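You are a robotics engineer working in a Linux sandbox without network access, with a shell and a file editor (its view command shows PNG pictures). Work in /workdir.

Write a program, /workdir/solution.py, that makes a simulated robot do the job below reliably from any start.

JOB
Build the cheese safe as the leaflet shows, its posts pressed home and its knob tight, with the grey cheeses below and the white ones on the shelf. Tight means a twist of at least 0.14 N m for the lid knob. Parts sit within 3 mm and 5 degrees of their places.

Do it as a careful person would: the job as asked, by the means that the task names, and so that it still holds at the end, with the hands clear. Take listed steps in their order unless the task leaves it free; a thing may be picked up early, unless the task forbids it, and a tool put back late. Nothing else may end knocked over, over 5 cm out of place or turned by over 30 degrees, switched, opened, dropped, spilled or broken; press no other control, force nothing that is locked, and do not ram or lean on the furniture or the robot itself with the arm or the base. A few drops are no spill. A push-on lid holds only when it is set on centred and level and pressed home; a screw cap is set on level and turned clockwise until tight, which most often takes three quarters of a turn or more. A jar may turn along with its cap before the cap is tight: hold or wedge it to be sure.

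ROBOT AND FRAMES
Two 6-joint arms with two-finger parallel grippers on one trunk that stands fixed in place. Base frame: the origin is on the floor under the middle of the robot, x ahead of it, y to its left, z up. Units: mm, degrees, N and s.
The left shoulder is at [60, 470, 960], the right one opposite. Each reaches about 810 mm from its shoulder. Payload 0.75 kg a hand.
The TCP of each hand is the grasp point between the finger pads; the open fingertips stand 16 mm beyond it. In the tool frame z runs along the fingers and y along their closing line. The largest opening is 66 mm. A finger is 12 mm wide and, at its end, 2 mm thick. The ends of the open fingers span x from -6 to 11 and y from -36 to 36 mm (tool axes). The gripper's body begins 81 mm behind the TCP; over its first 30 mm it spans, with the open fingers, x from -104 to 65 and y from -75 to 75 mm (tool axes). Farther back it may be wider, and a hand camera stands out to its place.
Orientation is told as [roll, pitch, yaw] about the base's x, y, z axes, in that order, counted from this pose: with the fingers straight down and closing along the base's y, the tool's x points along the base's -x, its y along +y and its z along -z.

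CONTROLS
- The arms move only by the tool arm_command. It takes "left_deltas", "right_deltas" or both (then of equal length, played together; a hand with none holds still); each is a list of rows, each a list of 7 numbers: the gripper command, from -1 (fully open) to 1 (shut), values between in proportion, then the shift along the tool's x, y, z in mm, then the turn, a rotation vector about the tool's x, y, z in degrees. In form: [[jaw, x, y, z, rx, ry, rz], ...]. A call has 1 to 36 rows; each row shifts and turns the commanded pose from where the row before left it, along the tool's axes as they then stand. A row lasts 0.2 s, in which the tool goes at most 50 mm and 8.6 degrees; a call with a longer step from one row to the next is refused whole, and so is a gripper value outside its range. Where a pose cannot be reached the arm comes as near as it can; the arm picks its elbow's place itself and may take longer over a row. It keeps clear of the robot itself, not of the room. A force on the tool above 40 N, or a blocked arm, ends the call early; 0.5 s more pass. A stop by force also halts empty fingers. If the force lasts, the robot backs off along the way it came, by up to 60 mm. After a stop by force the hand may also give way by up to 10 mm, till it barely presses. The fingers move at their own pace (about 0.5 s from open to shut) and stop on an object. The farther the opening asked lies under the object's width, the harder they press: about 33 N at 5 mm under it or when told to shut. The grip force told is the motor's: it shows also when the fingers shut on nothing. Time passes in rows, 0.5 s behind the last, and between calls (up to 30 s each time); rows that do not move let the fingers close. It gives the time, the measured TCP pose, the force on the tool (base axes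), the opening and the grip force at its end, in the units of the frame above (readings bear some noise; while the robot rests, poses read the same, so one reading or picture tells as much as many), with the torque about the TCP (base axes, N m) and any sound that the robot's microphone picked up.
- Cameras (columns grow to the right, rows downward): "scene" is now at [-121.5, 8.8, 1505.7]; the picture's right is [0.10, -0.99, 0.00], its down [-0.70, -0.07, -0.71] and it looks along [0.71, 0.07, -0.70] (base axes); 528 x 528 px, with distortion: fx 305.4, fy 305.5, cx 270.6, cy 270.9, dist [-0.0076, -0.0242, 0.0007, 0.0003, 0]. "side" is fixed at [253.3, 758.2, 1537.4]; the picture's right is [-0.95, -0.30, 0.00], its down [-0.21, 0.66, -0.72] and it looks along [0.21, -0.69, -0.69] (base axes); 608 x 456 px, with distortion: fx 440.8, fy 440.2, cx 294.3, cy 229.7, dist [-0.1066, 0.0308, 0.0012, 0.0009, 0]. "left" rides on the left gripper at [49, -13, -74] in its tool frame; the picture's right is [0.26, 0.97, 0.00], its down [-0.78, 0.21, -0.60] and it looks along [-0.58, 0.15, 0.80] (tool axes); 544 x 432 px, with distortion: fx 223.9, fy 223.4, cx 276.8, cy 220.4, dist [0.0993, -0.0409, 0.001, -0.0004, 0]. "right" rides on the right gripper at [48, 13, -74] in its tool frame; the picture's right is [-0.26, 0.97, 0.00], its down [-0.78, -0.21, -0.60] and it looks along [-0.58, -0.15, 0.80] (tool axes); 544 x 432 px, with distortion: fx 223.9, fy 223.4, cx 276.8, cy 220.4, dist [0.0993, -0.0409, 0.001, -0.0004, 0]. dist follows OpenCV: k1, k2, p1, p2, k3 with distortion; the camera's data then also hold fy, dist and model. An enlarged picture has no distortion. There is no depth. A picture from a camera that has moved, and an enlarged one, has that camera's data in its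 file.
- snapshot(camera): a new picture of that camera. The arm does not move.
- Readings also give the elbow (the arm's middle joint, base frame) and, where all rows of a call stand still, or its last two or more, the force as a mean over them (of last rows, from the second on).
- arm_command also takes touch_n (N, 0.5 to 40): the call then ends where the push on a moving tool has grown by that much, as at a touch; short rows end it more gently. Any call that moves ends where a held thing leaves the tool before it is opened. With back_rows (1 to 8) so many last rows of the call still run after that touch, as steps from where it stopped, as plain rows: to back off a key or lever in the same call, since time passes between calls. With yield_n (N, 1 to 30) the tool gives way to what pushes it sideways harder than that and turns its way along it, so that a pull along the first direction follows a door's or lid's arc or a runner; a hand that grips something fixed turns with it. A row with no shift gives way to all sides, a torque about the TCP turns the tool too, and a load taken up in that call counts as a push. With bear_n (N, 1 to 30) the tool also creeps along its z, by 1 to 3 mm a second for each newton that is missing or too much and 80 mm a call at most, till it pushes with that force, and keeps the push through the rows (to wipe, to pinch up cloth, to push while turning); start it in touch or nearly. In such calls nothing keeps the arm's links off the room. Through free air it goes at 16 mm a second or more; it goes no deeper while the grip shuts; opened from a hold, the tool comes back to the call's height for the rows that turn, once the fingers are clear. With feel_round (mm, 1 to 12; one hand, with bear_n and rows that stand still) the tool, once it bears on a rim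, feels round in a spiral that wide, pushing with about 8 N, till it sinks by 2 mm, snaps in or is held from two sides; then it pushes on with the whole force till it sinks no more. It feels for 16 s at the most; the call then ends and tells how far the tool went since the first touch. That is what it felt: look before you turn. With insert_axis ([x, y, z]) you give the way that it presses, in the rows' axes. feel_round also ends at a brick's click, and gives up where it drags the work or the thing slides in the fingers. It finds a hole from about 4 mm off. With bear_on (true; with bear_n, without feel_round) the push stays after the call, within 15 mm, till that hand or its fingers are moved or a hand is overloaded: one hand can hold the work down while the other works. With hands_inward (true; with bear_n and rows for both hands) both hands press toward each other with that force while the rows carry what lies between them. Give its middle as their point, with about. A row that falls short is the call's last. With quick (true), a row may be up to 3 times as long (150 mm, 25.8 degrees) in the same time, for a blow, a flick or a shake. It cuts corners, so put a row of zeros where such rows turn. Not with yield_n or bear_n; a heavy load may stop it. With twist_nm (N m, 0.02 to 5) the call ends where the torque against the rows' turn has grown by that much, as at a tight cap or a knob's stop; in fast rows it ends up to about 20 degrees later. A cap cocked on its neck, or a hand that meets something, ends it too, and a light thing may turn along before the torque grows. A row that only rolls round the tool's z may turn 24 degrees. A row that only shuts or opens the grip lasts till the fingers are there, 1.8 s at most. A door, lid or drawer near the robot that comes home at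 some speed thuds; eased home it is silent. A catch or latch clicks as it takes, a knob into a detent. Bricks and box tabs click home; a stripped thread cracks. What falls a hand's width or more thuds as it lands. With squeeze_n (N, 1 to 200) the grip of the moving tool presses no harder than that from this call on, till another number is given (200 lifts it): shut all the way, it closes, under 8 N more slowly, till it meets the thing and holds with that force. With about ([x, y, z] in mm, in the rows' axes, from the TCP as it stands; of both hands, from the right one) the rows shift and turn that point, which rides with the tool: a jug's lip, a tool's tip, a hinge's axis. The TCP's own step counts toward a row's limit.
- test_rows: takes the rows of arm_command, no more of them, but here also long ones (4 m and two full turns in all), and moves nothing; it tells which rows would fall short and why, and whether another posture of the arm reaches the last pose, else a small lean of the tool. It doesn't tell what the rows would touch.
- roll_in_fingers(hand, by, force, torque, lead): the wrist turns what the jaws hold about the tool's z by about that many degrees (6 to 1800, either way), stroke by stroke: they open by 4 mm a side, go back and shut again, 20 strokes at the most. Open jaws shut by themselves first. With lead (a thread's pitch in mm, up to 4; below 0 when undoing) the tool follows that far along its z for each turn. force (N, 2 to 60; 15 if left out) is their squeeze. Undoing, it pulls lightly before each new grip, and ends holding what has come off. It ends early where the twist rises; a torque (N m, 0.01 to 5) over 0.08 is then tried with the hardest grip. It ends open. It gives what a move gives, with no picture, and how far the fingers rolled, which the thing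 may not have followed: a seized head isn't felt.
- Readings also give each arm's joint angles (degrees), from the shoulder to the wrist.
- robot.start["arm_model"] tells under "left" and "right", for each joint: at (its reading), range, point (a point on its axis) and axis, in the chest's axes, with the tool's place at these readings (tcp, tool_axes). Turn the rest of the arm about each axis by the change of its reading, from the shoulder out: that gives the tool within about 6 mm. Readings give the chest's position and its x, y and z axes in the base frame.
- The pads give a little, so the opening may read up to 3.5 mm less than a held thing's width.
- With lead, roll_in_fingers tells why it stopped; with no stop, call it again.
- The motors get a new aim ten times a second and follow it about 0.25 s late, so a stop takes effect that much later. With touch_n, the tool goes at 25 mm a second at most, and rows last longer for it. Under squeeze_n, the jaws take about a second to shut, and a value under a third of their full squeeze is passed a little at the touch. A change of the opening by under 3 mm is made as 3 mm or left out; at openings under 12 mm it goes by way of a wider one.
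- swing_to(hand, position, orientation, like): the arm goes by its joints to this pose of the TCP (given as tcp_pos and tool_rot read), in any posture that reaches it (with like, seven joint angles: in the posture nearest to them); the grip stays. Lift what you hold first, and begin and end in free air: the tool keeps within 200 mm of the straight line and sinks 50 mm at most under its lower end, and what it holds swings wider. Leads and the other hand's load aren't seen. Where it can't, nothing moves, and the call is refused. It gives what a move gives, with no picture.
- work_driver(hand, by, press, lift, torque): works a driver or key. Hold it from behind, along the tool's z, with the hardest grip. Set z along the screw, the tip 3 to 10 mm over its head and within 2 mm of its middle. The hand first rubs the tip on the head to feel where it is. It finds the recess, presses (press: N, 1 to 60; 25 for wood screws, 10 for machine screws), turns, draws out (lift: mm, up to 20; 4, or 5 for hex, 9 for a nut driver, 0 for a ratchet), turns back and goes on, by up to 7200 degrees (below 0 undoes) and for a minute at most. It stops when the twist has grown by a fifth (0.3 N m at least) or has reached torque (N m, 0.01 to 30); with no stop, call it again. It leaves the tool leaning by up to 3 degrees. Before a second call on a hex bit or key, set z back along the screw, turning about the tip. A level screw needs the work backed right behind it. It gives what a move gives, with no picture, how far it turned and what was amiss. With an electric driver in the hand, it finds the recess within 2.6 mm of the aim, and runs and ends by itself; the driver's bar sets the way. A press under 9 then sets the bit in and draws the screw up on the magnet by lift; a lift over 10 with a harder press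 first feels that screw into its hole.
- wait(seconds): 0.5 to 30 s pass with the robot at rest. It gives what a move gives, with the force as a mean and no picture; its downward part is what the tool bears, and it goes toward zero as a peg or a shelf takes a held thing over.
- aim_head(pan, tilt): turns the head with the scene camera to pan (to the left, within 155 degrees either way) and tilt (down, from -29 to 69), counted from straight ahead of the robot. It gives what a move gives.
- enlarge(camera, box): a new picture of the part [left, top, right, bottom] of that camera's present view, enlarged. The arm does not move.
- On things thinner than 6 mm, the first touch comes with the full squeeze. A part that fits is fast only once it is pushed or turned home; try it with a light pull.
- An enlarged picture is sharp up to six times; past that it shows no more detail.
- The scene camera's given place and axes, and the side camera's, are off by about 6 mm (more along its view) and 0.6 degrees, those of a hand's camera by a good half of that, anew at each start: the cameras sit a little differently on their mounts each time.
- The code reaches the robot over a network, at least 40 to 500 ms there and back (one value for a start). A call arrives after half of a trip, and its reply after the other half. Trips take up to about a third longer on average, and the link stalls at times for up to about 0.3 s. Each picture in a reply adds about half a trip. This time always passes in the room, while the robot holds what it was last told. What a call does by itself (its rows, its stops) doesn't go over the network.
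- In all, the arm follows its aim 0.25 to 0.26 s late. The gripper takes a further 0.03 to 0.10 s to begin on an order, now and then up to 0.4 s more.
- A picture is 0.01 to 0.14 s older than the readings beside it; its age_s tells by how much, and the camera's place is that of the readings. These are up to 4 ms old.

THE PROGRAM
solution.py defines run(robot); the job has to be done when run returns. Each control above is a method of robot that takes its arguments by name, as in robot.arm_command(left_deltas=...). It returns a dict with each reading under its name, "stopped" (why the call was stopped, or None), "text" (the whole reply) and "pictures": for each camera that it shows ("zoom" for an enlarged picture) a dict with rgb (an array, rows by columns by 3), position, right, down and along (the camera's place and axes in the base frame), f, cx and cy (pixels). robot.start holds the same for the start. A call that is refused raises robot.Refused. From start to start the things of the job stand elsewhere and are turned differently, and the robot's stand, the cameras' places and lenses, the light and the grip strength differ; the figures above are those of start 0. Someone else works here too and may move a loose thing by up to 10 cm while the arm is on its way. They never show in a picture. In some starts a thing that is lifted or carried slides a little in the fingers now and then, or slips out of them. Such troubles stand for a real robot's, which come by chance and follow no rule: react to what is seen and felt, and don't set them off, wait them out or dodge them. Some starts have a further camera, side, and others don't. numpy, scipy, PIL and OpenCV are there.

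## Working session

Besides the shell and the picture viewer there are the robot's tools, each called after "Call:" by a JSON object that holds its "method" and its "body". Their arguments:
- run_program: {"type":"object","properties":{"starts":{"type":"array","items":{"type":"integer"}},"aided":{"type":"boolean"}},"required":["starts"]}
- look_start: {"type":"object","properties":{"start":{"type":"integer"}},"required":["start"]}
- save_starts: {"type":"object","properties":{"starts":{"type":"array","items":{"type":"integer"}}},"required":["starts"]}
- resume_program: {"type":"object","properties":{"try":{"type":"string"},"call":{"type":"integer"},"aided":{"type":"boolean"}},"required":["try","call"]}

Start 0 reads:
clock: 0.0
left_tcp_pos: [261.4, 124.6, 1091.8]
left_tool_rot: [1.0, 0.6, -0.2]
left_ft_force: [0.3, 0.3, 0.5]
left_torque: [0.01, 0.03, 0.0]
left_opening: 65.9
left_grasp_force: 0.1
left_joint angles: [59.8, 9.3, 0.0, 72.0, 0.0, 99.8, 59.5]
left_elbow: [113.8, 376.9, 1246.1]
right_tcp_pos: [336.4, -105.7, 1016.1]
right_tool_rot: [-1.0, 0.8, 0.2]
right_ft_force: [1.3, 0.2, 0.8]
right_torque: [0.02, -0.03, -0.01]
right_opening: 65.9
right_grasp_force: 0.0
right_joint angles: [52.8, 20.7, 0.0, 70.0, 0.1, 90.6, 52.5]
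right_elbow: [157.9, -341.1, 1220.0]
chest position: [0.2, 0.0, 959.9]
chest axes: [[1.0, 0.0, 0.0], [0.0, 1.0, 0.0], [0.0, 0.0, 1.0]]
head pan, tilt: [5.9, 44.4]
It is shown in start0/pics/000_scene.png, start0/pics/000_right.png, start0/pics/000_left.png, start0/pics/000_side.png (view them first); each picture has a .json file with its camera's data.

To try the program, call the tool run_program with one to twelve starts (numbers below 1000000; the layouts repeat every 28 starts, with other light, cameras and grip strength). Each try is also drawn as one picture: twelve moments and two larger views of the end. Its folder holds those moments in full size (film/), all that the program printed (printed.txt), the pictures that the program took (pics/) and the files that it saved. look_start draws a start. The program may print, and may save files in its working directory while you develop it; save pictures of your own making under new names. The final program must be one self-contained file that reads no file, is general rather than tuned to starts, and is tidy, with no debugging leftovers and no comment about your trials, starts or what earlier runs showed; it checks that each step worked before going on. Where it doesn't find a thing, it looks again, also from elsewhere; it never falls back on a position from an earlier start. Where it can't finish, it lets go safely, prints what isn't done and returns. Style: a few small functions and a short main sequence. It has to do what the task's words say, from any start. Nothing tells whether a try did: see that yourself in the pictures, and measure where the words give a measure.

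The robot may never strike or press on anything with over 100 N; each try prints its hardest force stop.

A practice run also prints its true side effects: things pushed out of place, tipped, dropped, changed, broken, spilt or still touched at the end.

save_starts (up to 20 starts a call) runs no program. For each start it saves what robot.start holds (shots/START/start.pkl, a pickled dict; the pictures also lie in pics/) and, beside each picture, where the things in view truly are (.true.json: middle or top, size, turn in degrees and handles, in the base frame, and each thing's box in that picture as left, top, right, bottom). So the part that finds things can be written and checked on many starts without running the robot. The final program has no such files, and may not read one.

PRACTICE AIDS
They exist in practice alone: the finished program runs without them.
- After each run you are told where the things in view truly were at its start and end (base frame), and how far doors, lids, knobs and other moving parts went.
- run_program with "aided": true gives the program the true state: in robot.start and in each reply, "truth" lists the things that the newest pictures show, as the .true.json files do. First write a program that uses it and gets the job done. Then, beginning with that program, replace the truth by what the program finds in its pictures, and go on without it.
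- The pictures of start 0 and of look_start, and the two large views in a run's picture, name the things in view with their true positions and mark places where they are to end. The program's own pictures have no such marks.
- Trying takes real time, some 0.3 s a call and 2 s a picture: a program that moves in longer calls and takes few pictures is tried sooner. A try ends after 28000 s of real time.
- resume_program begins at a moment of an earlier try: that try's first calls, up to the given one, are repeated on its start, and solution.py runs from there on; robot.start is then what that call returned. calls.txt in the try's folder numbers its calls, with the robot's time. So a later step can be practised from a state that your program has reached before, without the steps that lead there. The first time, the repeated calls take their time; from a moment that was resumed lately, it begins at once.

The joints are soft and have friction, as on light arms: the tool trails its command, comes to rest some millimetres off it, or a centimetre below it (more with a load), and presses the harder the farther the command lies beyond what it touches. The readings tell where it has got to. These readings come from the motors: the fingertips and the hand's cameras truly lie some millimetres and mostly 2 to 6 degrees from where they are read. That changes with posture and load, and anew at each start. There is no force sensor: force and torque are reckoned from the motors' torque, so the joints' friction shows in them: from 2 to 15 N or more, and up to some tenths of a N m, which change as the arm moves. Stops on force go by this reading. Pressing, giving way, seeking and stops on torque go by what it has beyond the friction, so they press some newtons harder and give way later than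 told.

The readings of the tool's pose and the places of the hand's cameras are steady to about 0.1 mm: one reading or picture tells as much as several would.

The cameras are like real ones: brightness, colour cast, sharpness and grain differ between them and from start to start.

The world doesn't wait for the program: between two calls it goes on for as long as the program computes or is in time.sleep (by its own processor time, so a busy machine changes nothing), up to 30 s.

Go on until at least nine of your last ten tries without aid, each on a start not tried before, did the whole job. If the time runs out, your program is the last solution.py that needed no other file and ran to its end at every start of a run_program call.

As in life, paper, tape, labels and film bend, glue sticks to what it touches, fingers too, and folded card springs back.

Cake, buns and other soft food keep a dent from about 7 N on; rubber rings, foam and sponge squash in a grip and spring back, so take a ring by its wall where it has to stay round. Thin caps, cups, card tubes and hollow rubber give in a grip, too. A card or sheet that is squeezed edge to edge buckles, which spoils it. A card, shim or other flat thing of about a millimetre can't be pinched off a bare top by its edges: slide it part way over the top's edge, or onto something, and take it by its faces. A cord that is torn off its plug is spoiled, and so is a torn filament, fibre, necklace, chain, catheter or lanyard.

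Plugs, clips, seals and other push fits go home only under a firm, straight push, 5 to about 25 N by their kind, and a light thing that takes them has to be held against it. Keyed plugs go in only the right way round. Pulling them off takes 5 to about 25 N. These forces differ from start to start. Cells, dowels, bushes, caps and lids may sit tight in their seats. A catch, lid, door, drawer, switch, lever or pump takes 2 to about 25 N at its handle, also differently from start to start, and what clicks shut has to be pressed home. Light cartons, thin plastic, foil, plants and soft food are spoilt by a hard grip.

```bash
cd /workdir; ls -laR . | head -60; nproc; free -g; python3 -V; python3 -c "import cv2, scipy, numpy; print(cv2.__version__, scipy.__version__, numpy.__version__)"
```

```text
.:
total 16
drwxr-xr-x  4 agent agent 4096 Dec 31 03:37 .
drwxr-xr-x 22 root  root  4096 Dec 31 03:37 ..
drwxr-xr-x  2 agent agent 4096 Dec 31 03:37 pics
drwxr-xr-x  3 agent agent 4096 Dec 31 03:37 start0

./pics:
total 8
drwxr-xr-x 2 agent agent 4096 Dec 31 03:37 .
drwxr-xr-x 4 agent agent 4096 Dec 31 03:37 ..

./start0:
total 12
drwxr-xr-x 3 agent agent 4096 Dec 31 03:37 .
drwxr-xr-x 4 agent agent 4096 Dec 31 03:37 ..
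drwxr-xr-x 2 agent agent 4096 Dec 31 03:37 pics

./start0/pics:
total 1600
drwxr-xr-x 2 agent agent   4096 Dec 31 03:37 .
drwxr-xr-x 3 agent agent   4096 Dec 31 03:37 ..
-rw-r--r-- 1 agent agent    274 Jan  1  1970 000_left.json
-rw-r--r-- 1 agent agent 374044 Jan  1  1970 000_left.png
-rw-r--r-- 1 agent agent    273 Jan  1  1970 000_right.json
-rw-r--r-- 1 agent agent 343191 Jan  1  1970 000_right.png
-rw-r--r-- 1 agent agent    272 Jan  1  1970 000_scene.json
-rw-r--r-- 1 agent agent 391814 Jan  1  1970 000_scene.png
-rw-r--r-- 1 agent agent    275 Jan  1  1970 000_side.json
-rw-r--r-- 1 agent agent 497383 Jan  1  1970 000_side.png
2
               total        used        free      shared  buff/cache   available
Mem:               3           0           3           0           0           3
Swap:              0           0           0
Python 3.13.15
4.12.0 1.16.1 2.3.5
```

View /workdir/start0/pics/000_scene.png

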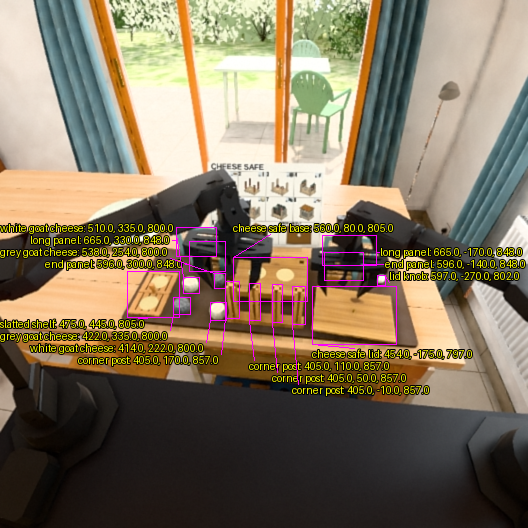

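View /workdir/start0/pics/000_right.png

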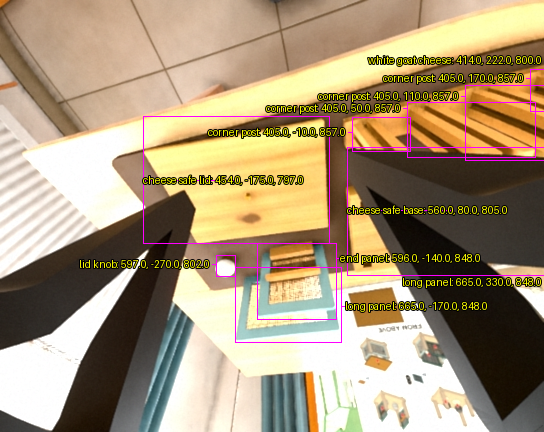

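View /workdir/start0/pics/000_left.png

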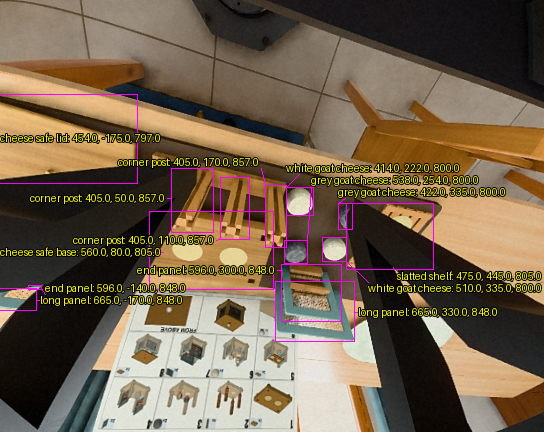

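View /workdir/start0/pics/000_side.png

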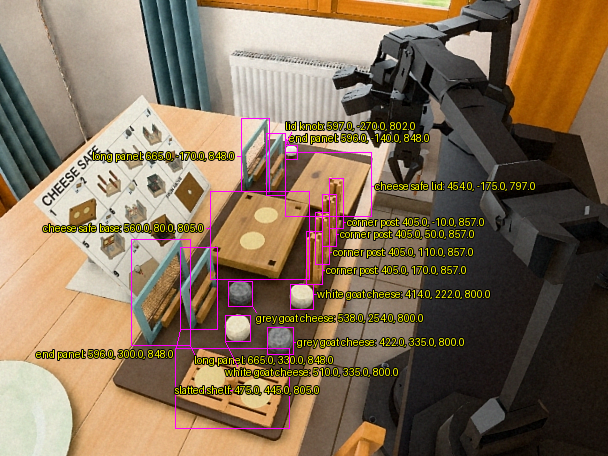

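Call:
{"method": "save_starts", "body": {"starts": [0,1,2,3,4,5,6,7,8,9,10,11,12,13]}}

```text
shots/0: start.pkl, pics/000_scene.true.json, pics/000_right.true.json, pics/000_left.true.json, pics/000_side.true.json
shots/1: start.pkl, pics/000_scene.true.json, pics/000_right.true.json, pics/000_left.true.json, pics/000_side.true.json
shots/2: start.pkl, pics/000_scene.true.json, pics/000_right.true.json, pics/000_left.true.json, pics/000_side.true.json
shots/3: start.pkl, pics/000_scene.true.json, pics/000_right.true.json, pics/000_left.true.json, pics/000_side.true.json
shots/4: start.pkl, pics/000_scene.true.json, pics/000_right.true.json, pics/000_left.true.json, pics/000_side.true.json
shots/5: start.pkl, pics/000_scene.true.json, pics/000_right.true.json, pics/000_left.true.json, pics/000_side.true.json
shots/6: start.pkl, pics/000_scene.true.json, pics/000_right.true.json, pics/000_left.true.json, pics/000_side.true.json
shots/7: start.pkl, pics/000_scene.true.json, pics/000_right.true.json, pics/000_left.true.json, pics/000_side.true.json
shots/8: start.pkl, pics/000_scene.true.json, pics/000_right.true.json, pics/000_left.true.json, pics/000_side.true.json
shots/9: start.pkl, pics/000_scene.true.json, pics/000_right.true.json, pics/000_left.true.json, pics/000_side.true.json
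shots/10: start.pkl, pics/000_scene.true.json, pics/000_right.true.json, pics/000_left.true.json, pics/000_side.true.json
shots/11: start.pkl, pics/000_scene.true.json, pics/000_right.true.json, pics/000_left.true.json, pics/000_side.true.json
shots/12: start.pkl, pics/000_scene.true.json, pics/000_right.true.json, pics/000_left.true.json, pics/000_side.true.json
shots/13: start.pkl, pics/000_scene.true.json, pics/000_right.true.json, pics/000_left.true.json, pics/000_side.true.json
```

```bash
cd /workdir; cat start0/pics/*.json; ls -R shots | head -40; cat shots/0/pics/*scene*.true.json
```

```text
{"position": [213.1, 111.2, 1166.4], "right": [-0.2524, 0.9674, 0.0199], "down": [0.7821, 0.1919, 0.5928], "along": [0.5697, 0.1653, -0.8051], "f": 223.9, "cx": 276.8, "cy": 220.4, "fy": 223.4, "dist": [0.0993, -0.0409, 0.001, -0.0004, 0], "model": "radial", "age_s": 0.026}{"position": [289.5, -92.5, 1090.4], "right": [0.2516, 0.9676, -0.0197], "down": [0.785, -0.192, 0.589], "along": [0.5662, -0.1636, -0.8078], "f": 223.9, "cx": 276.8, "cy": 220.4, "fy": 223.4, "dist": [0.0993, -0.0409, 0.001, -0.0004, 0], "model": "radial", "age_s": 0.045}{"position": [-121.5, 8.8, 1505.7], "right": [0.1023, -0.9948, 0.0], "down": [-0.6965, -0.0716, -0.714], "along": [0.7102, 0.073, -0.7002], "f": 305.4, "cx": 270.6, "cy": 270.9, "fy": 305.5, "dist": [-0.0076, -0.0242, 0.0007, 0.0003, 0], "model": "radial", "age_s": 0.026}{"position": [253.3, 758.2, 1537.4], "right": [-0.9543, -0.2987, 0.0], "down": [-0.2075, 0.6629, -0.7194], "along": [0.2149, -0.6866, -0.6946], "f": 440.8, "cx": 294.3, "cy": 229.7, "fy": 440.2, "dist": [-0.1066, 0.0308, 0.0012, 0.0009, 0], "model": "radial", "age_s": 0.018}shots:
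0
1
10
11
12
13
2
3
4
5
6
7
8
9

shots/0:
pics
start.pkl

shots/0/pics:
000_left.json
000_left.png
000_left.true.json
000_right.json
000_right.png
000_right.true.json
000_scene.json
000_scene.png
000_scene.true.json
000_side.json
000_side.png
000_side.true.json

shots/1:
pics
start.pkl

shots/1/pics:
000_left.json
{"time_s": 0.0, "things": [{"name": "cheese safe base", "centre": [560.0, 80.0, 805.0], "size": [230.0, 170.0, 42.0], "yaw": -90.0, "tilt": 0, "foot_top_z": [784.0, 826.0], "box": [233, 257, 307, 301]}, {"name": "end panel", "centre": [596.0, 300.0, 848.0], "size": [116.0, 15.0, 128.0], "yaw": -90.0, "tilt": 2, "foot_top_z": [784.0, 912.0], "box": [189, 241, 225, 271]}, {"name": "long panel", "centre": [665.0, 330.0, 848.0], "size": [176.0, 6.0, 128.0], "yaw": -90.0, "tilt": 0, "foot_top_z": [784.0, 912.0], "box": [176, 227, 216, 256]}, {"name": "end panel", "centre": [596.0, -140.0, 848.0], "size": [116.0, 15.0, 128.0], "yaw": -90.0, "tilt": 2, "foot_top_z": [784.0, 912.0], "box": [324, 252, 363, 280]}, {"name": "long panel", "centre": [665.0, -170.0, 848.0], "size": [176.0, 6.0, 128.0], "yaw": -90.0, "tilt": 0, "foot_top_z": [784.0, 912.0], "box": [322, 235, 376, 265]}, {"name": "slatted shelf", "centre": [475.0, 445.0, 805.0], "size": [181.0, 101.0, 42.0], "yaw": 0.0, "tilt": 0, "foot_top_z": [784.0, 826.0], "box": [127, 271, 179, 317]}, {"name": "grey goat cheese", "centre": [538.0, 254.0, 800.0], "size": [49.0, 49.0, 32.0], "yaw": -178.0, "tilt": 0, "foot_top_z": [784.0, 816.0], "box": [214, 273, 225, 288]}, {"name": "grey goat cheese", "centre": [422.0, 335.0, 800.0], "size": [49.0, 49.0, 32.0], "yaw": -90.0, "tilt": 0, "foot_top_z": [784.0, 816.0], "box": [173, 297, 190, 314]}, {"name": "white goat cheese", "centre": [414.0, 222.0, 800.0], "size": [49.0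, 49.0, 32.0], "yaw": 175.0, "tilt": 0, "foot_top_z": [784.0, 816.0], "box": [210, 302, 226, 320]}, {"name": "white goat cheese", "centre": [510.0, 335.0, 800.0], "size": [49.0, 49.0, 32.0], "yaw": -90.0, "tilt": 0, "foot_top_z": [784.0, 816.0], "box": [183, 277, 199, 293]}, {"name": "cheese safe lid", "centre": [454.0, -175.0, 797.0], "size": [230.0, 170.0, 26.0], "yaw": -95.0, "tilt": 0, "foot_top_z": [784.0, 810.0], "box": [312, 286, 396, 344]}, {"name": "corner post", "centre": [405.0, 170.0, 857.0], "size": [24.0, 24.0, 146.0], "yaw": 180.0, "tilt": 0, "foot_top_z": [784.0, 930.0], "box": [225, 281, 239, 318]}, {"name": "corner post", "centre": [405.0, 110.0, 857.0], "size": [24.0, 24.0, 146.0], "yaw": 180.0, "tilt": 0, "foot_top_z": [784.0, 930.0], "box": [249, 283, 260, 320]}, {"name": "corner post", "centre": [405.0, 50.0, 857.0], "size": [24.0, 24.0, 146.0], "yaw": 180.0, "tilt": 0, "foot_top_z": [784.0, 930.0], "box": [272, 284, 282, 322]}, {"name": "corner post", "centre": [405.0, -10.0, 857.0], "size": [24.0, 24.0, 146.0], "yaw": 180.0, "tilt": 0, "foot_top_z": [784.0, 930.0], "box": [292, 286, 305, 324]}, {"name": "lid knob", "centre": [597.0, -270.0, 802.0], "size": [34.0, 34.0, 36.0], "yaw": 153.0, "tilt": 0, "foot_top_z": [784.0, 820.0], "box": [377, 275, 385, 285]}]}
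```

Call:
{"method": "save_starts", "body": {"starts": [14,15,16,17,18,19,20,21,22,23,24,25,26,27]}}

```text
shots/14: start.pkl, pics/000_scene.true.json, pics/000_right.true.json, pics/000_left.true.json, pics/000_side.true.json
shots/15: start.pkl, pics/000_scene.true.json, pics/000_right.true.json, pics/000_left.true.json, pics/000_side.true.json
shots/16: start.pkl, pics/000_scene.true.json, pics/000_right.true.json, pics/000_left.true.json, pics/000_side.true.json
shots/17: start.pkl, pics/000_scene.true.json, pics/000_right.true.json, pics/000_left.true.json, pics/000_side.true.json
shots/18: start.pkl, pics/000_scene.true.json, pics/000_right.true.json, pics/000_left.true.json, pics/000_side.true.json
shots/19: start.pkl, pics/000_scene.true.json, pics/000_right.true.json, pics/000_left.true.json, pics/000_side.true.json
shots/20: start.pkl, pics/000_scene.true.json, pics/000_right.true.json, pics/000_left.true.json, pics/000_side.true.json
shots/21: start.pkl, pics/000_scene.true.json, pics/000_right.true.json, pics/000_left.true.json, pics/000_side.true.json
shots/22: start.pkl, pics/000_scene.true.json, pics/000_right.true.json, pics/000_left.true.json, pics/000_side.true.json
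shots/23: start.pkl, pics/000_scene.true.json, pics/000_right.true.json, pics/000_left.true.json, pics/000_side.true.json
shots/24: start.pkl, pics/000_scene.true.json, pics/000_right.true.json, pics/000_left.true.json, pics/000_side.true.json
shots/25: start.pkl, pics/000_scene.true.json, pics/000_right.true.json, pics/000_left.true.json, pics/000_side.true.json
shots/26: start.pkl, pics/000_scene.true.json, pics/000_right.true.json, pics/000_left.true.json, pics/000_side.true.json
shots/27: start.pkl, pics/000_scene.true.json, pics/000_right.true.json, pics/000_left.true.json, pics/000_side.true.json
```

```bash
cd /workdir; cat > /tmp/a.py <<'E'
import pickle, json, glob
d=pickle.load(open('shots/0/start.pkl','rb'))
for k,v in d.items():
    if k=='pictures':
        for c,p in v.items(): print(c,{a:(b if a!='rgb' else b.shape) for a,b in p.items()})
    else: print(k,':',v)
E
python3 /tmp/a.py
cat > /tmp/b.py <<'E'
import pickle, json, glob
for s in range(28):
    th={}
    for f in sorted(glob.glob(f'shots/{s}/pics/*.true.json')):
        for t in json.load(open(f))['things']:
            th[(t['name'],tuple(t['centre']))]=t
    d=pickle.load(open(f'shots/{s}/start.pkl','rb'))
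    print('==',s,list(d['pictures']),d['chest position'],d['head pan, tilt'])
    if s<6:
      for k in sorted(th):
        t=th[k];print('  ',t['name'],t['centre'],t['size'],t['yaw'],t['tilt'],t['foot_top_z'],{a:b for a,b in t.items() if a not in ('name','centre','size','yaw','tilt','foot_top_z','box')})
E
python3 /tmp/b.py
```

```text
stopped : None
text : clock: 0.0
left_tcp_pos: [261.4, 124.6, 1091.8]
left_tool_rot: [1.0, 0.6, -0.2]
left_ft_force: [0.3, 0.3, 0.5]
left_torque: [0.01, 0.03, 0.0]
left_opening: 65.9
left_grasp_force: 0.1
left_joint angles: [59.8, 9.3, 0.0, 72.0, 0.0, 99.8, 59.5]
left_elbow: [113.8, 376.9, 1246.1]
right_tcp_pos: [336.4, -105.7, 1016.1]
right_tool_rot: [-1.0, 0.8, 0.2]
right_ft_force: [1.3, 0.2, 0.8]
right_torque: [0.02, -0.03, -0.01]
right_opening: 65.9
right_grasp_force: 0.0
right_joint angles: [52.8, 20.7, 0.0, 70.0, 0.1, 90.6, 52.5]
right_elbow: [157.9, -341.1, 1220.0]
chest position: [0.2, 0.0, 959.9]
chest axes: [[1.0, 0.0, 0.0], [0.0, 1.0, 0.0], [0.0, 0.0, 1.0]]
head pan, tilt: [5.9, 44.4]
clock : 0.0
left_tcp_pos : [261.4, 124.6, 1091.8]
left_tool_rot : [1.0, 0.6, -0.2]
left_ft_force : [0.3, 0.3, 0.5]
left_torque : [0.01, 0.03, 0.0]
left_opening : 65.9
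left_grasp_force : 0.1
left_joint angles : [59.8, 9.3, 0.0, 72.0, 0.0, 99.8, 59.5]
left_elbow : [113.8, 376.9, 1246.1]
right_tcp_pos : [336.4, -105.7, 1016.1]
right_tool_rot : [-1.0, 0.8, 0.2]
right_ft_force : [1.3, 0.2, 0.8]
right_torque : [0.02, -0.03, -0.01]
right_opening : 65.9
right_grasp_force : 0.0
right_joint angles : [52.8, 20.7, 0.0, 70.0, 0.1, 90.6, 52.5]
right_elbow : [157.9, -341.1, 1220.0]
chest position : [0.2, 0.0, 959.9]
chest axes : [[1.0, 0.0, 0.0], [0.0, 1.0, 0.0], [0.0, 0.0, 1.0]]
head pan, tilt : [5.9, 44.4]
scene {'position': array([-121.5,    8.8, 1505.7]), 'right': array([ 0.1023, -0.9948,  0.    ]), 'down': array([-0.6965, -0.0716, -0.714 ]), 'along': array([ 0.7102,  0.073 , -0.7002]), 'f': 305.4, 'cx': 270.6, 'cy': 270.9, 'fy': 305.5, 'dist': array([-0.0076, -0.0242,  0.0007,  0.0003,  0.    ]), 'model': 'radial', 'age_s': 0.026, 'rgb': (528, 528, 3)}
right {'position': array([ 289.5,  -92.5, 1090.4]), 'right': array([ 0.2516,  0.9676, -0.0197]), 'down': array([ 0.785, -0.192,  0.589]), 'along': array([ 0.5662, -0.1636, -0.8078]), 'f': 223.9, 'cx': 276.8, 'cy': 220.4, 'fy': 223.4, 'dist': array([ 0.0993, -0.0409,  0.001 , -0.0004,  0.    ]), 'model': 'radial', 'age_s': 0.045, 'rgb': (432, 544, 3)}
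left {'position': array([ 213.1,  111.2, 1166.4]), 'right': array([-0.2524,  0.9674,  0.0199]), 'down': array([0.7821, 0.1919, 0.5928]), 'along': array([ 0.5697,  0.1653, -0.8051]), 'f': 223.9, 'cx': 276.8, 'cy': 220.4, 'fy': 223.4, 'dist': array([ 0.0993, -0.0409,  0.001 , -0.0004,  0.    ]), 'model': 'radial', 'age_s': 0.026, 'rgb': (432, 544, 3)}
side {'position': array([ 253.3,  758.2, 1537.4]), 'right': array([-0.9543, -0.2987,  0.    ]), 'down': array([-0.2075,  0.6629, -0.7194]), 'along': array([ 0.2149, -0.6866, -0.6946]), 'f': 440.8, 'cx': 294.3, 'cy': 229.7, 'fy': 440.2, 'dist': array([-0.1066,  0.0308,  0.0012,  0.0009,  0.    ]), 'model': 'radial', 'age_s': 0.018, 'rgb': (456, 608, 3)}
arm_model : {'left': {'at': [59.76, 9.33, 0.01, 72.02, 0.01, 99.83, 59.5], 'range': [[-175.0, 175.0], [-104.0, 70.0], [0.0, 0.0], [2.0, 178.0], [-175.0, 175.0], [-105.0, 126.0], [-175.0, 175.0]], 'point': [[60.0, 470.0, -48.0], [60.0, 470.0, 0.0], [60.0, 470.0, 0.0], [114.1, 377.2, 286.4], [213.7, 206.4, 316.5], [263.4, 121.0, 331.5], [262.3, 122.8, 226.8]], 'axis': [[0.0, 0.0, -1.0], [0.8639, 0.5036, 0.0], [0.0, 0.0, 0.0], [0.8639, 0.5036, 0.0], [-0.4979, 0.8541, -0.1504], [0.864, 0.5036, -0.0001], [0.0104, -0.0177, 0.9998]], 'slides': [False, False, False, False, False, False, False], 'tcp': [261.4, 124.5, 131.8], 'tool_axes': [[-0.9999, 0.0037, 0.0097], [0.0039, 0.9998, 0.0177], [-0.0096, 0.0177, -0.9998]]}, 'right': {'at': [52.78, 20.7, 0.0, 70.04, 0.1, 90.56, 52.49], 'range': [[-175.0, 175.0], [-104.0, 70.0], [0.0, 0.0], [2.0, 178.0], [-175.0, 175.0], [-105.0, 126.0], [-175.0, 175.0]], 'point': [[60.0, -470.0, -48.1], [60.0, -470.0, 0.0], [60.0, -470.0, 0.0], [157.8, -341.2, 259.6], [278.8, -181.9, 257.0], [339.3, -102.3, 255.7], [337.7, -104.1, 151.0]], 'axis': [[0.0, 0.0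, 1.0], [-0.7964, 0.6048, 0.0], [0.0, 0.0, 0.0], [-0.7964, 0.6048, 0.0], [0.6048, 0.7963, -0.0129], [-0.7964, 0.6048, 0.0017], [-0.0151, -0.0171, -0.9997]], 'slides': [False, False, False, False, False, False, False], 'tcp': [336.3, -105.7, 56.0], 'tool_axes': [[-0.9999, -0.0042, 0.0144], [-0.0044, 0.9998, -0.017], [-0.0143, -0.0171, -0.9998]]}}
== 0 ['scene', 'right', 'left', 'side'] [0.2, 0.0, 959.9] [5.9, 44.4]
   cheese safe base [560.0, 80.0, 805.0] [230.0, 170.0, 42.0] -90.0 0 [784.0, 826.0] {}
   cheese safe lid [454.0, -175.0, 797.0] [230.0, 170.0, 26.0] -95.0 0 [784.0, 810.0] {}
   corner post [405.0, -10.0, 857.0] [24.0, 24.0, 146.0] 180.0 0 [784.0, 930.0] {}
   corner post [405.0, 50.0, 857.0] [24.0, 24.0, 146.0] 180.0 0 [784.0, 930.0] {}
   corner post [405.0, 110.0, 857.0] [24.0, 24.0, 146.0] 180.0 0 [784.0, 930.0] {}
   corner post [405.0, 170.0, 857.0] [24.0, 24.0, 146.0] 180.0 0 [784.0, 930.0] {}
   end panel [596.0, -140.0, 848.0] [116.0, 15.0, 128.0] -90.0 2 [784.0, 912.0] {}
   end panel [596.0, 300.0, 848.0] [116.0, 15.0, 128.0] -90.0 2 [784.0, 912.0] {}
   grey goat cheese [422.0, 335.0, 800.0] [49.0, 49.0, 32.0] -90.0 0 [784.0, 816.0] {}
   grey goat cheese [538.0, 254.0, 800.0] [49.0, 49.0, 32.0] -178.0 0 [784.0, 816.0] {}
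   lid knob [597.0, -270.0, 802.0] [34.0, 34.0, 36.0] 153.0 0 [784.0, 820.0] {}
   long panel [665.0, -170.0, 848.0] [176.0, 6.0, 128.0] -90.0 0 [784.0, 912.0] {}
   long panel [665.0, 330.0, 848.0] [176.0, 6.0, 128.0] -90.0 0 [784.0, 912.0] {}
   slatted shelf [475.0, 445.0, 805.0] [181.0, 101.0, 42.0] 0.0 0 [784.0, 826.0] {}
   white goat cheese [414.0, 222.0, 800.0] [49.0, 49.0, 32.0] 175.0 0 [784.0, 816.0] {}
   white goat cheese [510.0, 335.0, 800.0] [49.0, 49.0, 32.0] -90.0 0 [784.0, 816.0] {}
== 1 ['scene', 'right', 'left', 'side'] [-0.1, 0.1, 960.1] [11.0, 40.6]
   cheese safe base [560.0, 130.0, 805.0] [230.0, 170.0, 42.0] -90.0 0 [784.0, 826.0] {}
   cheese safe lid [468.0, -165.0, 797.0] [230.0, 170.0, 26.0] -90.0 0 [784.0, 810.0] {}
   corner post [405.0, 40.0, 857.0] [24.0, 24.0, 146.0] 180.0 0 [784.0, 930.0] {}
   corner post [405.0, 100.0, 857.0] [24.0, 24.0, 146.0] 180.0 0 [784.0, 930.0] {}
   corner post [405.0, 160.0, 857.0] [24.0, 24.0, 146.0] 180.0 0 [784.0, 930.0] {}
   corner post [405.0, 220.0, 857.0] [24.0, 24.0, 146.0] 180.0 0 [784.0, 930.0] {}
   end panel [596.0, -90.0, 848.0] [116.0, 15.0, 128.0] -90.0 2 [784.0, 912.0] {}
   end panel [596.0, 350.0, 848.0] [116.0, 15.0, 128.0] -90.0 2 [784.0, 912.0] {}
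   grey goat cheese [387.0, 379.0, 800.0] [49.0, 49.0, 32.0] 71.0 0 [784.0, 816.0] {}
   grey goat cheese [510.0, 300.0, 800.0] [49.0, 49.0, 32.0] -90.0 0 [784.0, 816.0] {}
   lid knob [620.0, -292.0, 802.0] [34.0, 34.0, 36.0] 72.0 0 [784.0, 820.0] {}
   long panel [665.0, -120.0, 848.0] [176.0, 6.0, 128.0] -90.0 0 [784.0, 912.0] {}
   long panel [665.0, 380.0, 848.0] [176.0, 6.0, 128.0] -90.0 0 [784.0, 912.0] {}
   slatted shelf [475.0, 495.0, 805.0] [181.0, 101.0, 42.0] 0.0 0 [784.0, 826.0] {}
   white goat cheese [411.0, 282.0, 800.0] [49.0, 49.0, 32.0] -90.0 0 [784.0, 816.0] {}
   white goat cheese [510.0, 385.0, 800.0] [49.0, 49.0, 32.0] -90.0 0 [784.0, 816.0] {}
== 2 ['scene', 'right', 'left', 'side'] [-0.1, -0.2, 960.1] [1.4, 50.2]
   cheese safe base [560.0, 30.0, 805.0] [230.0, 170.0, 42.0] -90.0 0 [784.0, 826.0] {}
   cheese safe lid [468.0, -265.0, 797.0] [230.0, 170.0, 26.0] -90.0 0 [784.0, 810.0] {}
   corner post [405.0, -60.0, 857.0] [24.0, 24.0, 146.0] -180.0 0 [784.0, 930.0] {}
   corner post [405.0, 0.0, 857.0] [24.0, 24.0, 146.0] -180.0 0 [784.0, 930.0] {}
   corner post [405.0, 60.0, 857.0] [24.0, 24.0, 146.0] -180.0 0 [784.0, 930.0] {}
   corner post [405.0, 120.0, 857.0] [24.0, 24.0, 146.0] -180.0 0 [784.0, 930.0] {}
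   end panel [596.0, -190.0, 848.0] [116.0, 15.0, 128.0] -90.0 2 [784.0, 912.0] {}
   end panel [596.0, 250.0, 848.0] [116.0, 15.0, 128.0] -90.0 2 [784.0, 912.0] {}
   grey goat cheese [422.0, 285.0, 800.0] [49.0, 49.0, 32.0] -90.0 0 [784.0, 816.0] {}
   grey goat cheese [499.0, 204.0, 800.0] [49.0, 49.0, 32.0] -131.0 0 [784.0, 816.0] {}
   lid knob [600.0, -395.0, 802.0] [34.0, 34.0, 36.0] 153.0 0 [784.0, 820.0] {}
   long panel [665.0, -220.0, 848.0] [176.0, 6.0, 128.0] -90.0 0 [784.0, 912.0] {}
   long panel [665.0, 280.0, 848.0] [176.0, 6.0, 128.0] -90.0 0 [784.0, 912.0] {}
   slatted shelf [475.0, 395.0, 805.0] [181.0, 101.0, 42.0] 0.0 0 [784.0, 826.0] {}
   white goat cheese [422.0, 200.0, 800.0] [49.0, 49.0, 32.0] -90.0 0 [784.0, 816.0] {}
   white goat cheese [510.0, 285.0, 800.0] [49.0, 49.0, 32.0] -90.0 0 [784.0, 816.0] {}
== 3 ['scene', 'right', 'left', 'side'] [-0.3, 0.0, 960.3] [-1.5, 39.6]
   cheese safe base [560.0, 30.0, 805.0] [230.0, 170.0, 42.0] -90.0 0 [784.0, 826.0] {}
   cheese safe lid [461.0, -328.0, 797.0] [230.0, 170.0, 26.0] -87.0 0 [784.0, 810.0] {}
   corner post [405.0, -60.0, 857.0] [24.0, 24.0, 146.0] 180.0 0 [784.0, 930.0] {}
   corner post [405.0, 0.0, 857.0] [24.0, 24.0, 146.0] 180.0 0 [784.0, 930.0] {}
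   corner post [405.0, 60.0, 857.0] [24.0, 24.0, 146.0] 180.0 0 [784.0, 930.0] {}
   corner post [405.0, 120.0, 857.0] [24.0, 24.0, 146.0] 180.0 0 [784.0, 930.0] {}
   end panel [596.0, -190.0, 848.0] [116.0, 15.0, 128.0] -90.0 2 [784.0, 912.0] {}
   end panel [596.0, 250.0, 848.0] [116.0, 15.0, 128.0] -90.0 2 [784.0, 912.0] {}
   grey goat cheese [422.0, 302.0, 800.0] [49.0, 49.0, 32.0] -94.0 0 [784.0, 816.0] {}
   grey goat cheese [510.0, 200.0, 800.0] [49.0, 49.0, 32.0] -90.0 0 [784.0, 816.0] {}
   lid knob [605.0, -345.0, 802.0] [34.0, 34.0, 36.0] 180.0 0 [784.0, 820.0] {}
   long panel [665.0, -220.0, 848.0] [176.0, 6.0, 128.0] -90.0 0 [784.0, 912.0] {}
   long panel [665.0, 280.0, 848.0] [176.0, 6.0, 128.0] -90.0 0 [784.0, 912.0] {}
   slatted shelf [475.0, 395.0, 805.0] [181.0, 101.0, 42.0] 0.0 0 [784.0, 826.0] {}
   white goat cheese [418.0, 236.0, 800.0] [49.0, 49.0, 32.0] -176.0 0 [784.0, 816.0] {}
   white goat cheese [510.0, 285.0, 800.0] [49.0, 49.0, 32.0] -90.0 0 [784.0, 816.0] {}
== 4 ['scene', 'right', 'left', 'side'] [-0.1, -0.1, 960.0] [3.2, 37.9]
   cheese safe base [560.0, 30.0, 805.0] [230.0, 170.0, 42.0] -90.0 0 [784.0, 826.0] {}
   cheese safe lid [485.0, -216.0, 797.0] [230.0, 170.0, 26.0] -88.0 0 [784.0, 810.0] {}
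   corner post [405.0, -60.0, 857.0] [24.0, 24.0, 146.0] 180.0 0 [784.0, 930.0] {}
   corner post [405.0, 0.0, 857.0] [24.0, 24.0, 146.0] 180.0 0 [784.0, 930.0] {}
   corner post [405.0, 60.0, 857.0] [24.0, 24.0, 146.0] 180.0 0 [784.0, 930.0] {}
   corner post [405.0, 120.0, 857.0] [24.0, 24.0, 146.0] 180.0 0 [784.0, 930.0] {}
   end panel [596.0, -190.0, 848.0] [116.0, 15.0, 128.0] -90.0 2 [784.0, 912.0] {}
   end panel [596.0, 250.0, 848.0] [116.0, 15.0, 128.0] -90.0 2 [784.0, 912.0] {}
   grey goat cheese [391.0, 269.0, 800.0] [49.0, 49.0, 32.0] -96.0 0 [784.0, 816.0] {}
   grey goat cheese [535.0, 197.0, 800.0] [49.0, 49.0, 32.0] -145.0 0 [784.0, 816.0] {}
   lid knob [566.0, -373.0, 802.0] [34.0, 34.0, 36.0] 100.0 0 [784.0, 820.0] {}
   long panel [665.0, -220.0, 848.0] [176.0, 6.0, 128.0] -90.0 0 [784.0, 912.0] {}
   long panel [665.0, 280.0, 848.0] [176.0, 6.0, 128.0] -90.0 0 [784.0, 912.0] {}
   slatted shelf [475.0, 395.0, 805.0] [181.0, 101.0, 42.0] 0.0 0 [784.0, 826.0] {}
   white goat cheese [422.0, 200.0, 800.0] [49.0, 49.0, 32.0] -90.0 0 [784.0, 816.0] {}
   white goat cheese [510.0, 285.0, 800.0] [49.0, 49.0, 32.0] -90.0 0 [784.0, 816.0] {}
== 5 ['scene', 'right', 'left', 'side'] [-0.0, -0.0, 959.8] [7.4, 42.2]
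   cheese safe base [560.0, 30.0, 805.0] [230.0, 170.0, 42.0] -90.0 0 [784.0, 826.0] {}
   cheese safe lid [468.0, -265.0, 797.0] [230.0, 170.0, 26.0] -90.0 0 [784.0, 810.0] {}
   corner post [405.0, -60.0, 857.0] [24.0, 24.0, 146.0] 180.0 0 [784.0, 930.0] {}
   corner post [405.0, 0.0, 857.0] [24.0, 24.0, 146.0] 180.0 0 [784.0, 930.0] {}
   corner post [405.0, 60.0, 857.0] [24.0, 24.0, 146.0] 180.0 0 [784.0, 930.0] {}
   corner post [405.0, 120.0, 857.0] [24.0, 24.0, 146.0] 180.0 0 [784.0, 930.0] {}
   end panel [596.0, -190.0, 848.0] [116.0, 15.0, 128.0] -90.0 2 [784.0, 912.0] {}
   end panel [596.0, 250.0, 848.0] [116.0, 15.0, 128.0] -90.0 2 [784.0, 912.0] {}
   grey goat cheese [422.0, 285.0, 800.0] [49.0, 49.0, 32.0] -90.0 0 [784.0, 816.0] {}
   grey goat cheese [472.0, 206.0, 800.0] [49.0, 49.0, 32.0] 69.0 0 [784.0, 816.0] {}
   lid knob [615.0, -319.0, 802.0] [34.0, 34.0, 36.0] 61.0 0 [784.0, 820.0] {}
   long panel [665.0, -220.0, 848.0] [176.0, 6.0, 128.0] -90.0 0 [784.0, 912.0] {}
   long panel [665.0, 280.0, 848.0] [176.0, 6.0, 128.0] -90.0 0 [784.0, 912.0] {}
   slatted shelf [475.0, 395.0, 805.0] [181.0, 101.0, 42.0] 0.0 0 [784.0, 826.0] {}
   white goat cheese [349.0, 258.0, 794.0] [49.0, 49.0, 32.0] -11.0 29 [766.0, 821.0] {}
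   white goat cheese [539.0, 291.0, 800.0] [49.0, 49.0, 32.0] -170.0 0 [784.0, 816.0] {}
== 6 ['scene', 'right', 'left', 'side'] [-0.0, 0.1, 959.9] [-7.0, 53.6]
== 7 ['scene', 'right', 'left', 'side'] [-0.1, -0.1, 959.8] [3.9, 35.9]
== 8 ['scene', 'right', 'left', 'side'] [0.1, 0.1, 959.9] [2.1, 43.3]
== 9 ['scene', 'right', 'left', 'side'] [-0.1, 0.1, 959.9] [-0.8, 57.9]
== 10 ['scene', 'right', 'left', 'side'] [0.2, 0.1, 960.0] [1.3, 49.0]
== 11 ['scene', 'right', 'left', 'side'] [-0.0, 0.1, 959.9] [-3.4, 41.2]
== 12 ['scene', 'right', 'left', 'side'] [0.1, 0.1, 959.9] [2.4, 44.7]
== 13 ['scene', 'right', 'left', 'side'] [-0.0, -0.2, 960.1] [7.4, 36.3]
== 14 ['scene', 'right', 'left', 'side'] [-0.1, -0.2, 959.9] [6.8, 54.6]
== 15 ['scene', 'right', 'left', 'side'] [-0.1, 0.1, 960.0] [1.9, 46.3]
== 16 ['scene', 'right', 'left', 'side'] [-0.1, -0.0, 960.1] [0.4, 53.9]
== 17 ['scene', 'right', 'left', 'side'] [0.0, -0.1, 960.2] [2.5, 34.8]
== 18 ['scene', 'right', 'left', 'side'] [-0.1, 0.1, 960.2] [7.9, 51.3]
== 19 ['scene', 'right', 'left', 'side'] [-0.0, 0.0, 959.9] [11.6, 53.6]
== 20 ['scene', 'right', 'left', 'side'] [0.0, -0.0, 960.2] [-0.4, 46.8]
== 21 ['scene', 'right', 'left', 'side'] [-0.1, 0.0, 960.2] [2.9, 52.0]
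== 22 ['scene', 'right', 'left', 'side'] [0.2, 0.0, 960.0] [-6.0, 44.3]
== 23 ['scene', 'right', 'left', 'side'] [0.2, 0.0, 959.9] [-1.3, 40.0]
== 24 ['scene', 'right', 'left', 'side'] [0.1, -0.1, 959.9] [0.1, 44.2]
== 25 ['scene', 'right', 'left', 'side'] [-0.0, 0.1, 960.1] [4.1, 38.4]
== 26 ['scene', 'right', 'left', 'side'] [0.0, -0.0, 960.1] [1.3, 49.3]
== 27 ['scene', 'right', 'left', 'side'] [-0.0, -0.1, 960.2] [-1.6, 39.7]
```

```bash
cd /workdir; cat > /tmp/b.py <<'E'
import pickle, json, glob
import numpy as np, cv2
for s in range(28):
    th={}
    for f in sorted(glob.glob(f'shots/{s}/pics/*.true.json')):
        for t in json.load(open(f))['things']:
            th[(t['name'],tuple(t['centre']))]=t
    b=[t for t in th.values() if t['name']=='cheese safe base'][0]
    c=np.array(b['centre'])
    out=f"{s}: base {b['centre']} {b['yaw']} n={len(th)} |"
    for k in sorted(th):
        t=th[k]
        if t is b: continue
        r=(np.array(t['centre'])-c).astype(int)
        nm={'cheese safe lid':'lid','corner post':'P','end panel':'E','grey goat cheese':'g','white goat cheese':'w','lid knob':'K','long panel':'L','slatted shelf':'S'}.get(t['name'],t['name'])
        out+=f" {nm}({r[0]},{r[1]}"
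        if nm in('lid','S','E','L','P'): out+=f";{t['yaw']:.0f}"
        if t['tilt']>2: out+=f" TILT{t['tilt']}"
        out+=")"
    print(out)
ims=[cv2.imread(f'shots/{s}/pics/000_side.png') for s in range(12)]
cv2.imwrite('/tmp/m.png',np.vstack([np.hstack([cv2.resize(i,(608,456)) for i in ims[r*3:r*3+3]]) for r in range(4)]))
E
python3 /tmp/b.py
```

```text
0: base [560.0, 80.0, 805.0] -90.0 n=16 | lid(-106,-255;-95) P(-155,-90;180) P(-155,-30;180) P(-155,30;180) P(-155,90;180) E(36,-220;-90) E(36,220;-90) g(-138,255) g(-22,174) K(37,-350) L(105,-250;-90) L(105,250;-90) S(-85,365;0) w(-146,142) w(-50,255)
1: base [560.0, 130.0, 805.0] -90.0 n=16 | lid(-92,-295;-90) P(-155,-90;180) P(-155,-30;180) P(-155,30;180) P(-155,90;180) E(36,-220;-90) E(36,220;-90) g(-173,249) g(-50,170) K(60,-422) L(105,-250;-90) L(105,250;-90) S(-85,365;0) w(-149,152) w(-50,255)
2: base [560.0, 30.0, 805.0] -90.0 n=16 | lid(-92,-295;-90) P(-155,-90;-180) P(-155,-30;-180) P(-155,30;-180) P(-155,90;-180) E(36,-220;-90) E(36,220;-90) g(-138,255) g(-61,174) K(40,-425) L(105,-250;-90) L(105,250;-90) S(-85,365;0) w(-138,170) w(-50,255)
3: base [560.0, 30.0, 805.0] -90.0 n=16 | lid(-99,-358;-87) P(-155,-90;180) P(-155,-30;180) P(-155,30;180) P(-155,90;180) E(36,-220;-90) E(36,220;-90) g(-138,272) g(-50,170) K(45,-375) L(105,-250;-90) L(105,250;-90) S(-85,365;0) w(-142,206) w(-50,255)
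4: base [560.0, 30.0, 805.0] -90.0 n=16 | lid(-75,-246;-88) P(-155,-90;180) P(-155,-30;180) P(-155,30;180) P(-155,90;180) E(36,-220;-90) E(36,220;-90) g(-169,239) g(-25,167) K(6,-403) L(105,-250;-90) L(105,250;-90) S(-85,365;0) w(-138,170) w(-50,255)
5: base [560.0, 30.0, 805.0] -90.0 n=16 | lid(-92,-295;-90) P(-155,-90;180) P(-155,-30;180) P(-155,30;180) P(-155,90;180) E(36,-220;-90) E(36,220;-90) g(-138,255) g(-88,176) K(55,-349) L(105,-250;-90) L(105,250;-90) S(-85,365;0) w(-211,228 TILT29) w(-21,261)
6: base [560.0, -20.0, 805.0] -90.0 n=16 | lid(-101,-376;-100) P(-155,-90;180) P(-155,-30;180) P(-155,30;180) P(-155,90;180) E(36,-220;-90) E(36,220;-90) g(-117,257) g(-50,170) K(35,-428) L(105,-250;-90) L(105,250;-90) S(-85,365;0) w(-148,153) w(-50,255)
7: base [560.0, 30.0, 805.0] -90.0 n=16 | lid(-92,-295;-90) P(-155,-90;180) P(-155,-30;180) P(-155,30;180) P(-155,90;180) E(36,-220;-90) E(36,220;-90) g(-108,261) g(-50,170) K(45,-375) L(105,-250;-90) L(105,250;-90) S(-85,365;0) w(-138,170) w(-28,239)
8: base [560.0, 30.0, 805.0] -90.0 n=16 | lid(-92,-295;-90) P(-155,-90;-180) P(-155,-30;-180) P(-155,30;-180) P(-155,90;-180) E(36,-220;-90) E(36,220;-90) g(-178,240) g(-17,163) K(45,-375) L(105,-250;-90) L(105,250;-90) S(-85,365;0) w(-138,170) w(-25,262)
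9: base [560.0, 30.0, 805.0] -90.0 n=16 | lid(-136,-306;94) P(-155,-90;180) P(-155,-30;180) P(-155,30;180) P(-155,90;180) E(36,-220;-90) E(36,220;-90) g(-191,263) g(-50,170) K(26,-314) L(105,-250;-90) L(105,250;-90) S(-85,365;0) w(-170,176) w(-50,255)
10: base [560.0, 30.0, 805.0] -90.0 n=16 | lid(-115,-292;76) P(-155,-90;180) P(-155,-30;-180) P(-155,30;180) P(-155,90;180) E(36,-220;-90) E(36,220;-90) g(-138,255) g(-50,170) K(34,-315) L(105,-250;-90) L(105,250;-90) S(-85,365;0) w(-138,170) w(-50,255)
11: base [560.0, 30.0, 805.0] -90.0 n=16 | lid(-120,-325;-95) P(-155,-90;180) P(-155,-30;180) P(-155,30;180) P(-155,90;180) E(36,-220;-90) E(36,220;-90) g(-138,255) g(-77,170) K(45,-375) L(105,-250;-90) L(105,250;-90) S(-85,365;0) w(-178,167) w(-50,255)
12: base [560.0, 80.0, 805.0] -90.0 n=16 | lid(-95,-397;-84) P(-155,-90;180) P(-155,-30;180) P(-155,30;180) P(-155,90;180) E(36,-220;-90) E(36,220;-90) g(-138,255) g(-51,156) K(43,-419) L(105,-250;-90) L(105,250;-90) S(-85,365;0) w(-170,173) w(-50,255)
13: base [560.0, 30.0, 805.0] -90.0 n=16 | lid(-92,-295;-90) P(-155,-90;180) P(-155,-30;180) P(-155,30;180) P(-155,90;180) E(36,-220;-90) E(36,220;-90) g(-157,242) g(-50,170) K(42,-343) L(105,-250;-90) L(105,250;-90) S(-85,365;0) w(-138,170) w(-32,258)
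14: base [560.0, 80.0, 805.0] -90.0 n=16 | lid(-92,-295;-90) P(-155,-90;-180) P(-155,-30;-180) P(-155,30;-180) P(-155,90;-180) E(36,-220;-90) E(36,220;-90) g(-178,242) g(-50,170) K(35,-358) L(105,-250;-90) L(105,250;-90) S(-85,365;0) w(-179,166) w(-94,249)
15: base [560.0, 30.0, 805.0] -90.0 n=16 | lid(-92,-295;-90) P(-155,-90;-180) P(-155,-30;-180) P(-155,30;-180) P(-155,90;-180) E(36,-220;-90) E(36,220;-90) g(-191,259) g(-12,186) K(45,-313) L(105,-250;-90) L(105,250;-90) S(-85,365;0) w(-138,170) w(-50,255)
16: base [560.0, -20.0, 805.0] -90.0 n=16 | lid(-110,-274;-81) P(-155,-90;180) P(-155,-30;180) P(-155,30;180) P(-155,90;180) E(36,-220;-90) E(36,220;-90) g(-173,270) g(-50,170) K(55,-373) L(105,-250;-90) L(105,250;-90) S(-85,365;0) w(-172,149) w(-50,255)
17: base [560.0, 30.0, 805.0] -90.0 n=16 | lid(-92,-295;-90) P(-155,-90;-180) P(-155,-30;-180) P(-155,30;-180) P(-155,90;-180) E(36,-220;-90) E(36,220;-90) g(-154,246) g(-50,170) K(46,-421) L(105,-250;-90) L(105,250;-90) S(-85,365;0) w(-138,170) w(-50,255)
18: base [560.0, 130.0, 805.0] -90.0 n=16 | lid(-95,-401;-91) P(-155,-90;180) P(-155,-30;180) P(-155,30;180) P(-155,90;180) E(36,-220;-90) E(36,220;-90) g(-179,252) g(-50,170) K(-57,-239) L(105,-250;-90) L(105,250;-90) S(-85,365;0) w(-138,170) w(-34,246)
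19: base [560.0, 130.0, 805.0] -90.0 n=16 | lid(-108,-239;-180) P(-155,-90;180) P(-155,-30;180) P(-155,30;180) P(-155,90;180) E(36,-220;-90) E(36,220;-90) g(-176,260) g(-50,170) K(42,-352) L(105,-250;-90) L(105,250;-90) S(-85,365;0) w(-184,187) w(-50,255)
20: base [560.0, 30.0, 805.0] -90.0 n=16 | lid(-115,-389;-97) P(-155,-90;180) P(-155,-30;180) P(-155,30;180) P(-155,90;180) E(36,-220;-90) E(36,220;-90) g(-208,269 TILT34) g(-50,170) K(33,-348) L(105,-250;-90) L(105,250;-90) S(-85,365;0) w(-122,169) w(-58,242)
21: base [560.0, 30.0, 805.0] -90.0 n=16 | lid(-92,-295;-90) P(-155,-90;180) P(-155,-30;180) P(-155,30;180) P(-155,90;180) E(36,-220;-90) E(36,220;-90) g(-123,246) g(-29,158) K(55,-338) L(105,-250;-90) L(105,250;-90) S(-85,365;0) w(-138,170) w(-22,242)
22: base [560.0, -70.0, 805.0] -90.0 n=16 | lid(-129,-337;85) P(-155,-90;180) P(-155,-30;180) P(-155,30;180) P(-155,90;180) E(36,-220;-90) E(36,220;-90) g(-187,238) g(-50,170) K(11,-347) L(105,-250;-90) L(105,250;-90) S(-85,365;0) w(-138,170) w(-44,275)
23: base [560.0, 30.0, 805.0] -90.0 n=16 | lid(-92,-295;-90) P(-155,-90;180) P(-155,-30;180) P(-155,30;180) P(-155,90;180) E(36,-220;-90) E(36,220;-90) g(-138,255) g(-50,170) K(55,-415) L(105,-250;-90) L(105,250;-90) S(-85,365;0) w(-138,170) w(-65,247)
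24: base [560.0, 30.0, 805.0] -90.0 n=16 | lid(-92,-295;-90) P(-155,-90;-180) P(-155,-30;-180) P(-155,30;-180) P(-155,90;-180) E(36,-220;-90) E(36,220;-90) g(-138,255) g(-15,159) K(45,-375) L(105,-250;-90) L(105,250;-90) S(-85,365;0) w(-138,170) w(-67,267)
25: base [560.0, 30.0, 805.0] -90.0 n=16 | lid(-92,-295;-90) P(-155,-90;-180) P(-155,-30;-180) P(-155,30;-180) P(-155,90;-180) E(36,-220;-90) E(36,220;-90) g(-111,256) g(-41,160) K(43,-314) L(105,-250;-90) L(105,250;-90) S(-85,365;0) w(-179,193) w(-31,272)
26: base [560.0, 30.0, 805.0] -90.0 n=16 | lid(-92,-295;-90) P(-155,-90;-180) P(-155,-30;-180) P(-155,30;-180) P(-155,90;-180) E(36,-220;-90) E(36,220;-90) g(-209,242 TILT33) g(-50,170) K(28,-362) L(105,-250;-90) L(105,250;-90) S(-85,365;0) w(-188,153) w(-40,264)
27: base [560.0, 30.0, 805.0] -90.0 n=16 | lid(-92,-295;-90) P(-155,-90;180) P(-155,-30;180) P(-155,30;180) P(-155,90;180) E(36,-220;-90) E(36,220;-90) g(-158,251) g(-12,169) K(53,-316) L(105,-250;-90) L(105,250;-90) S(-85,365;0) w(-138,170) w(-50,255)
```

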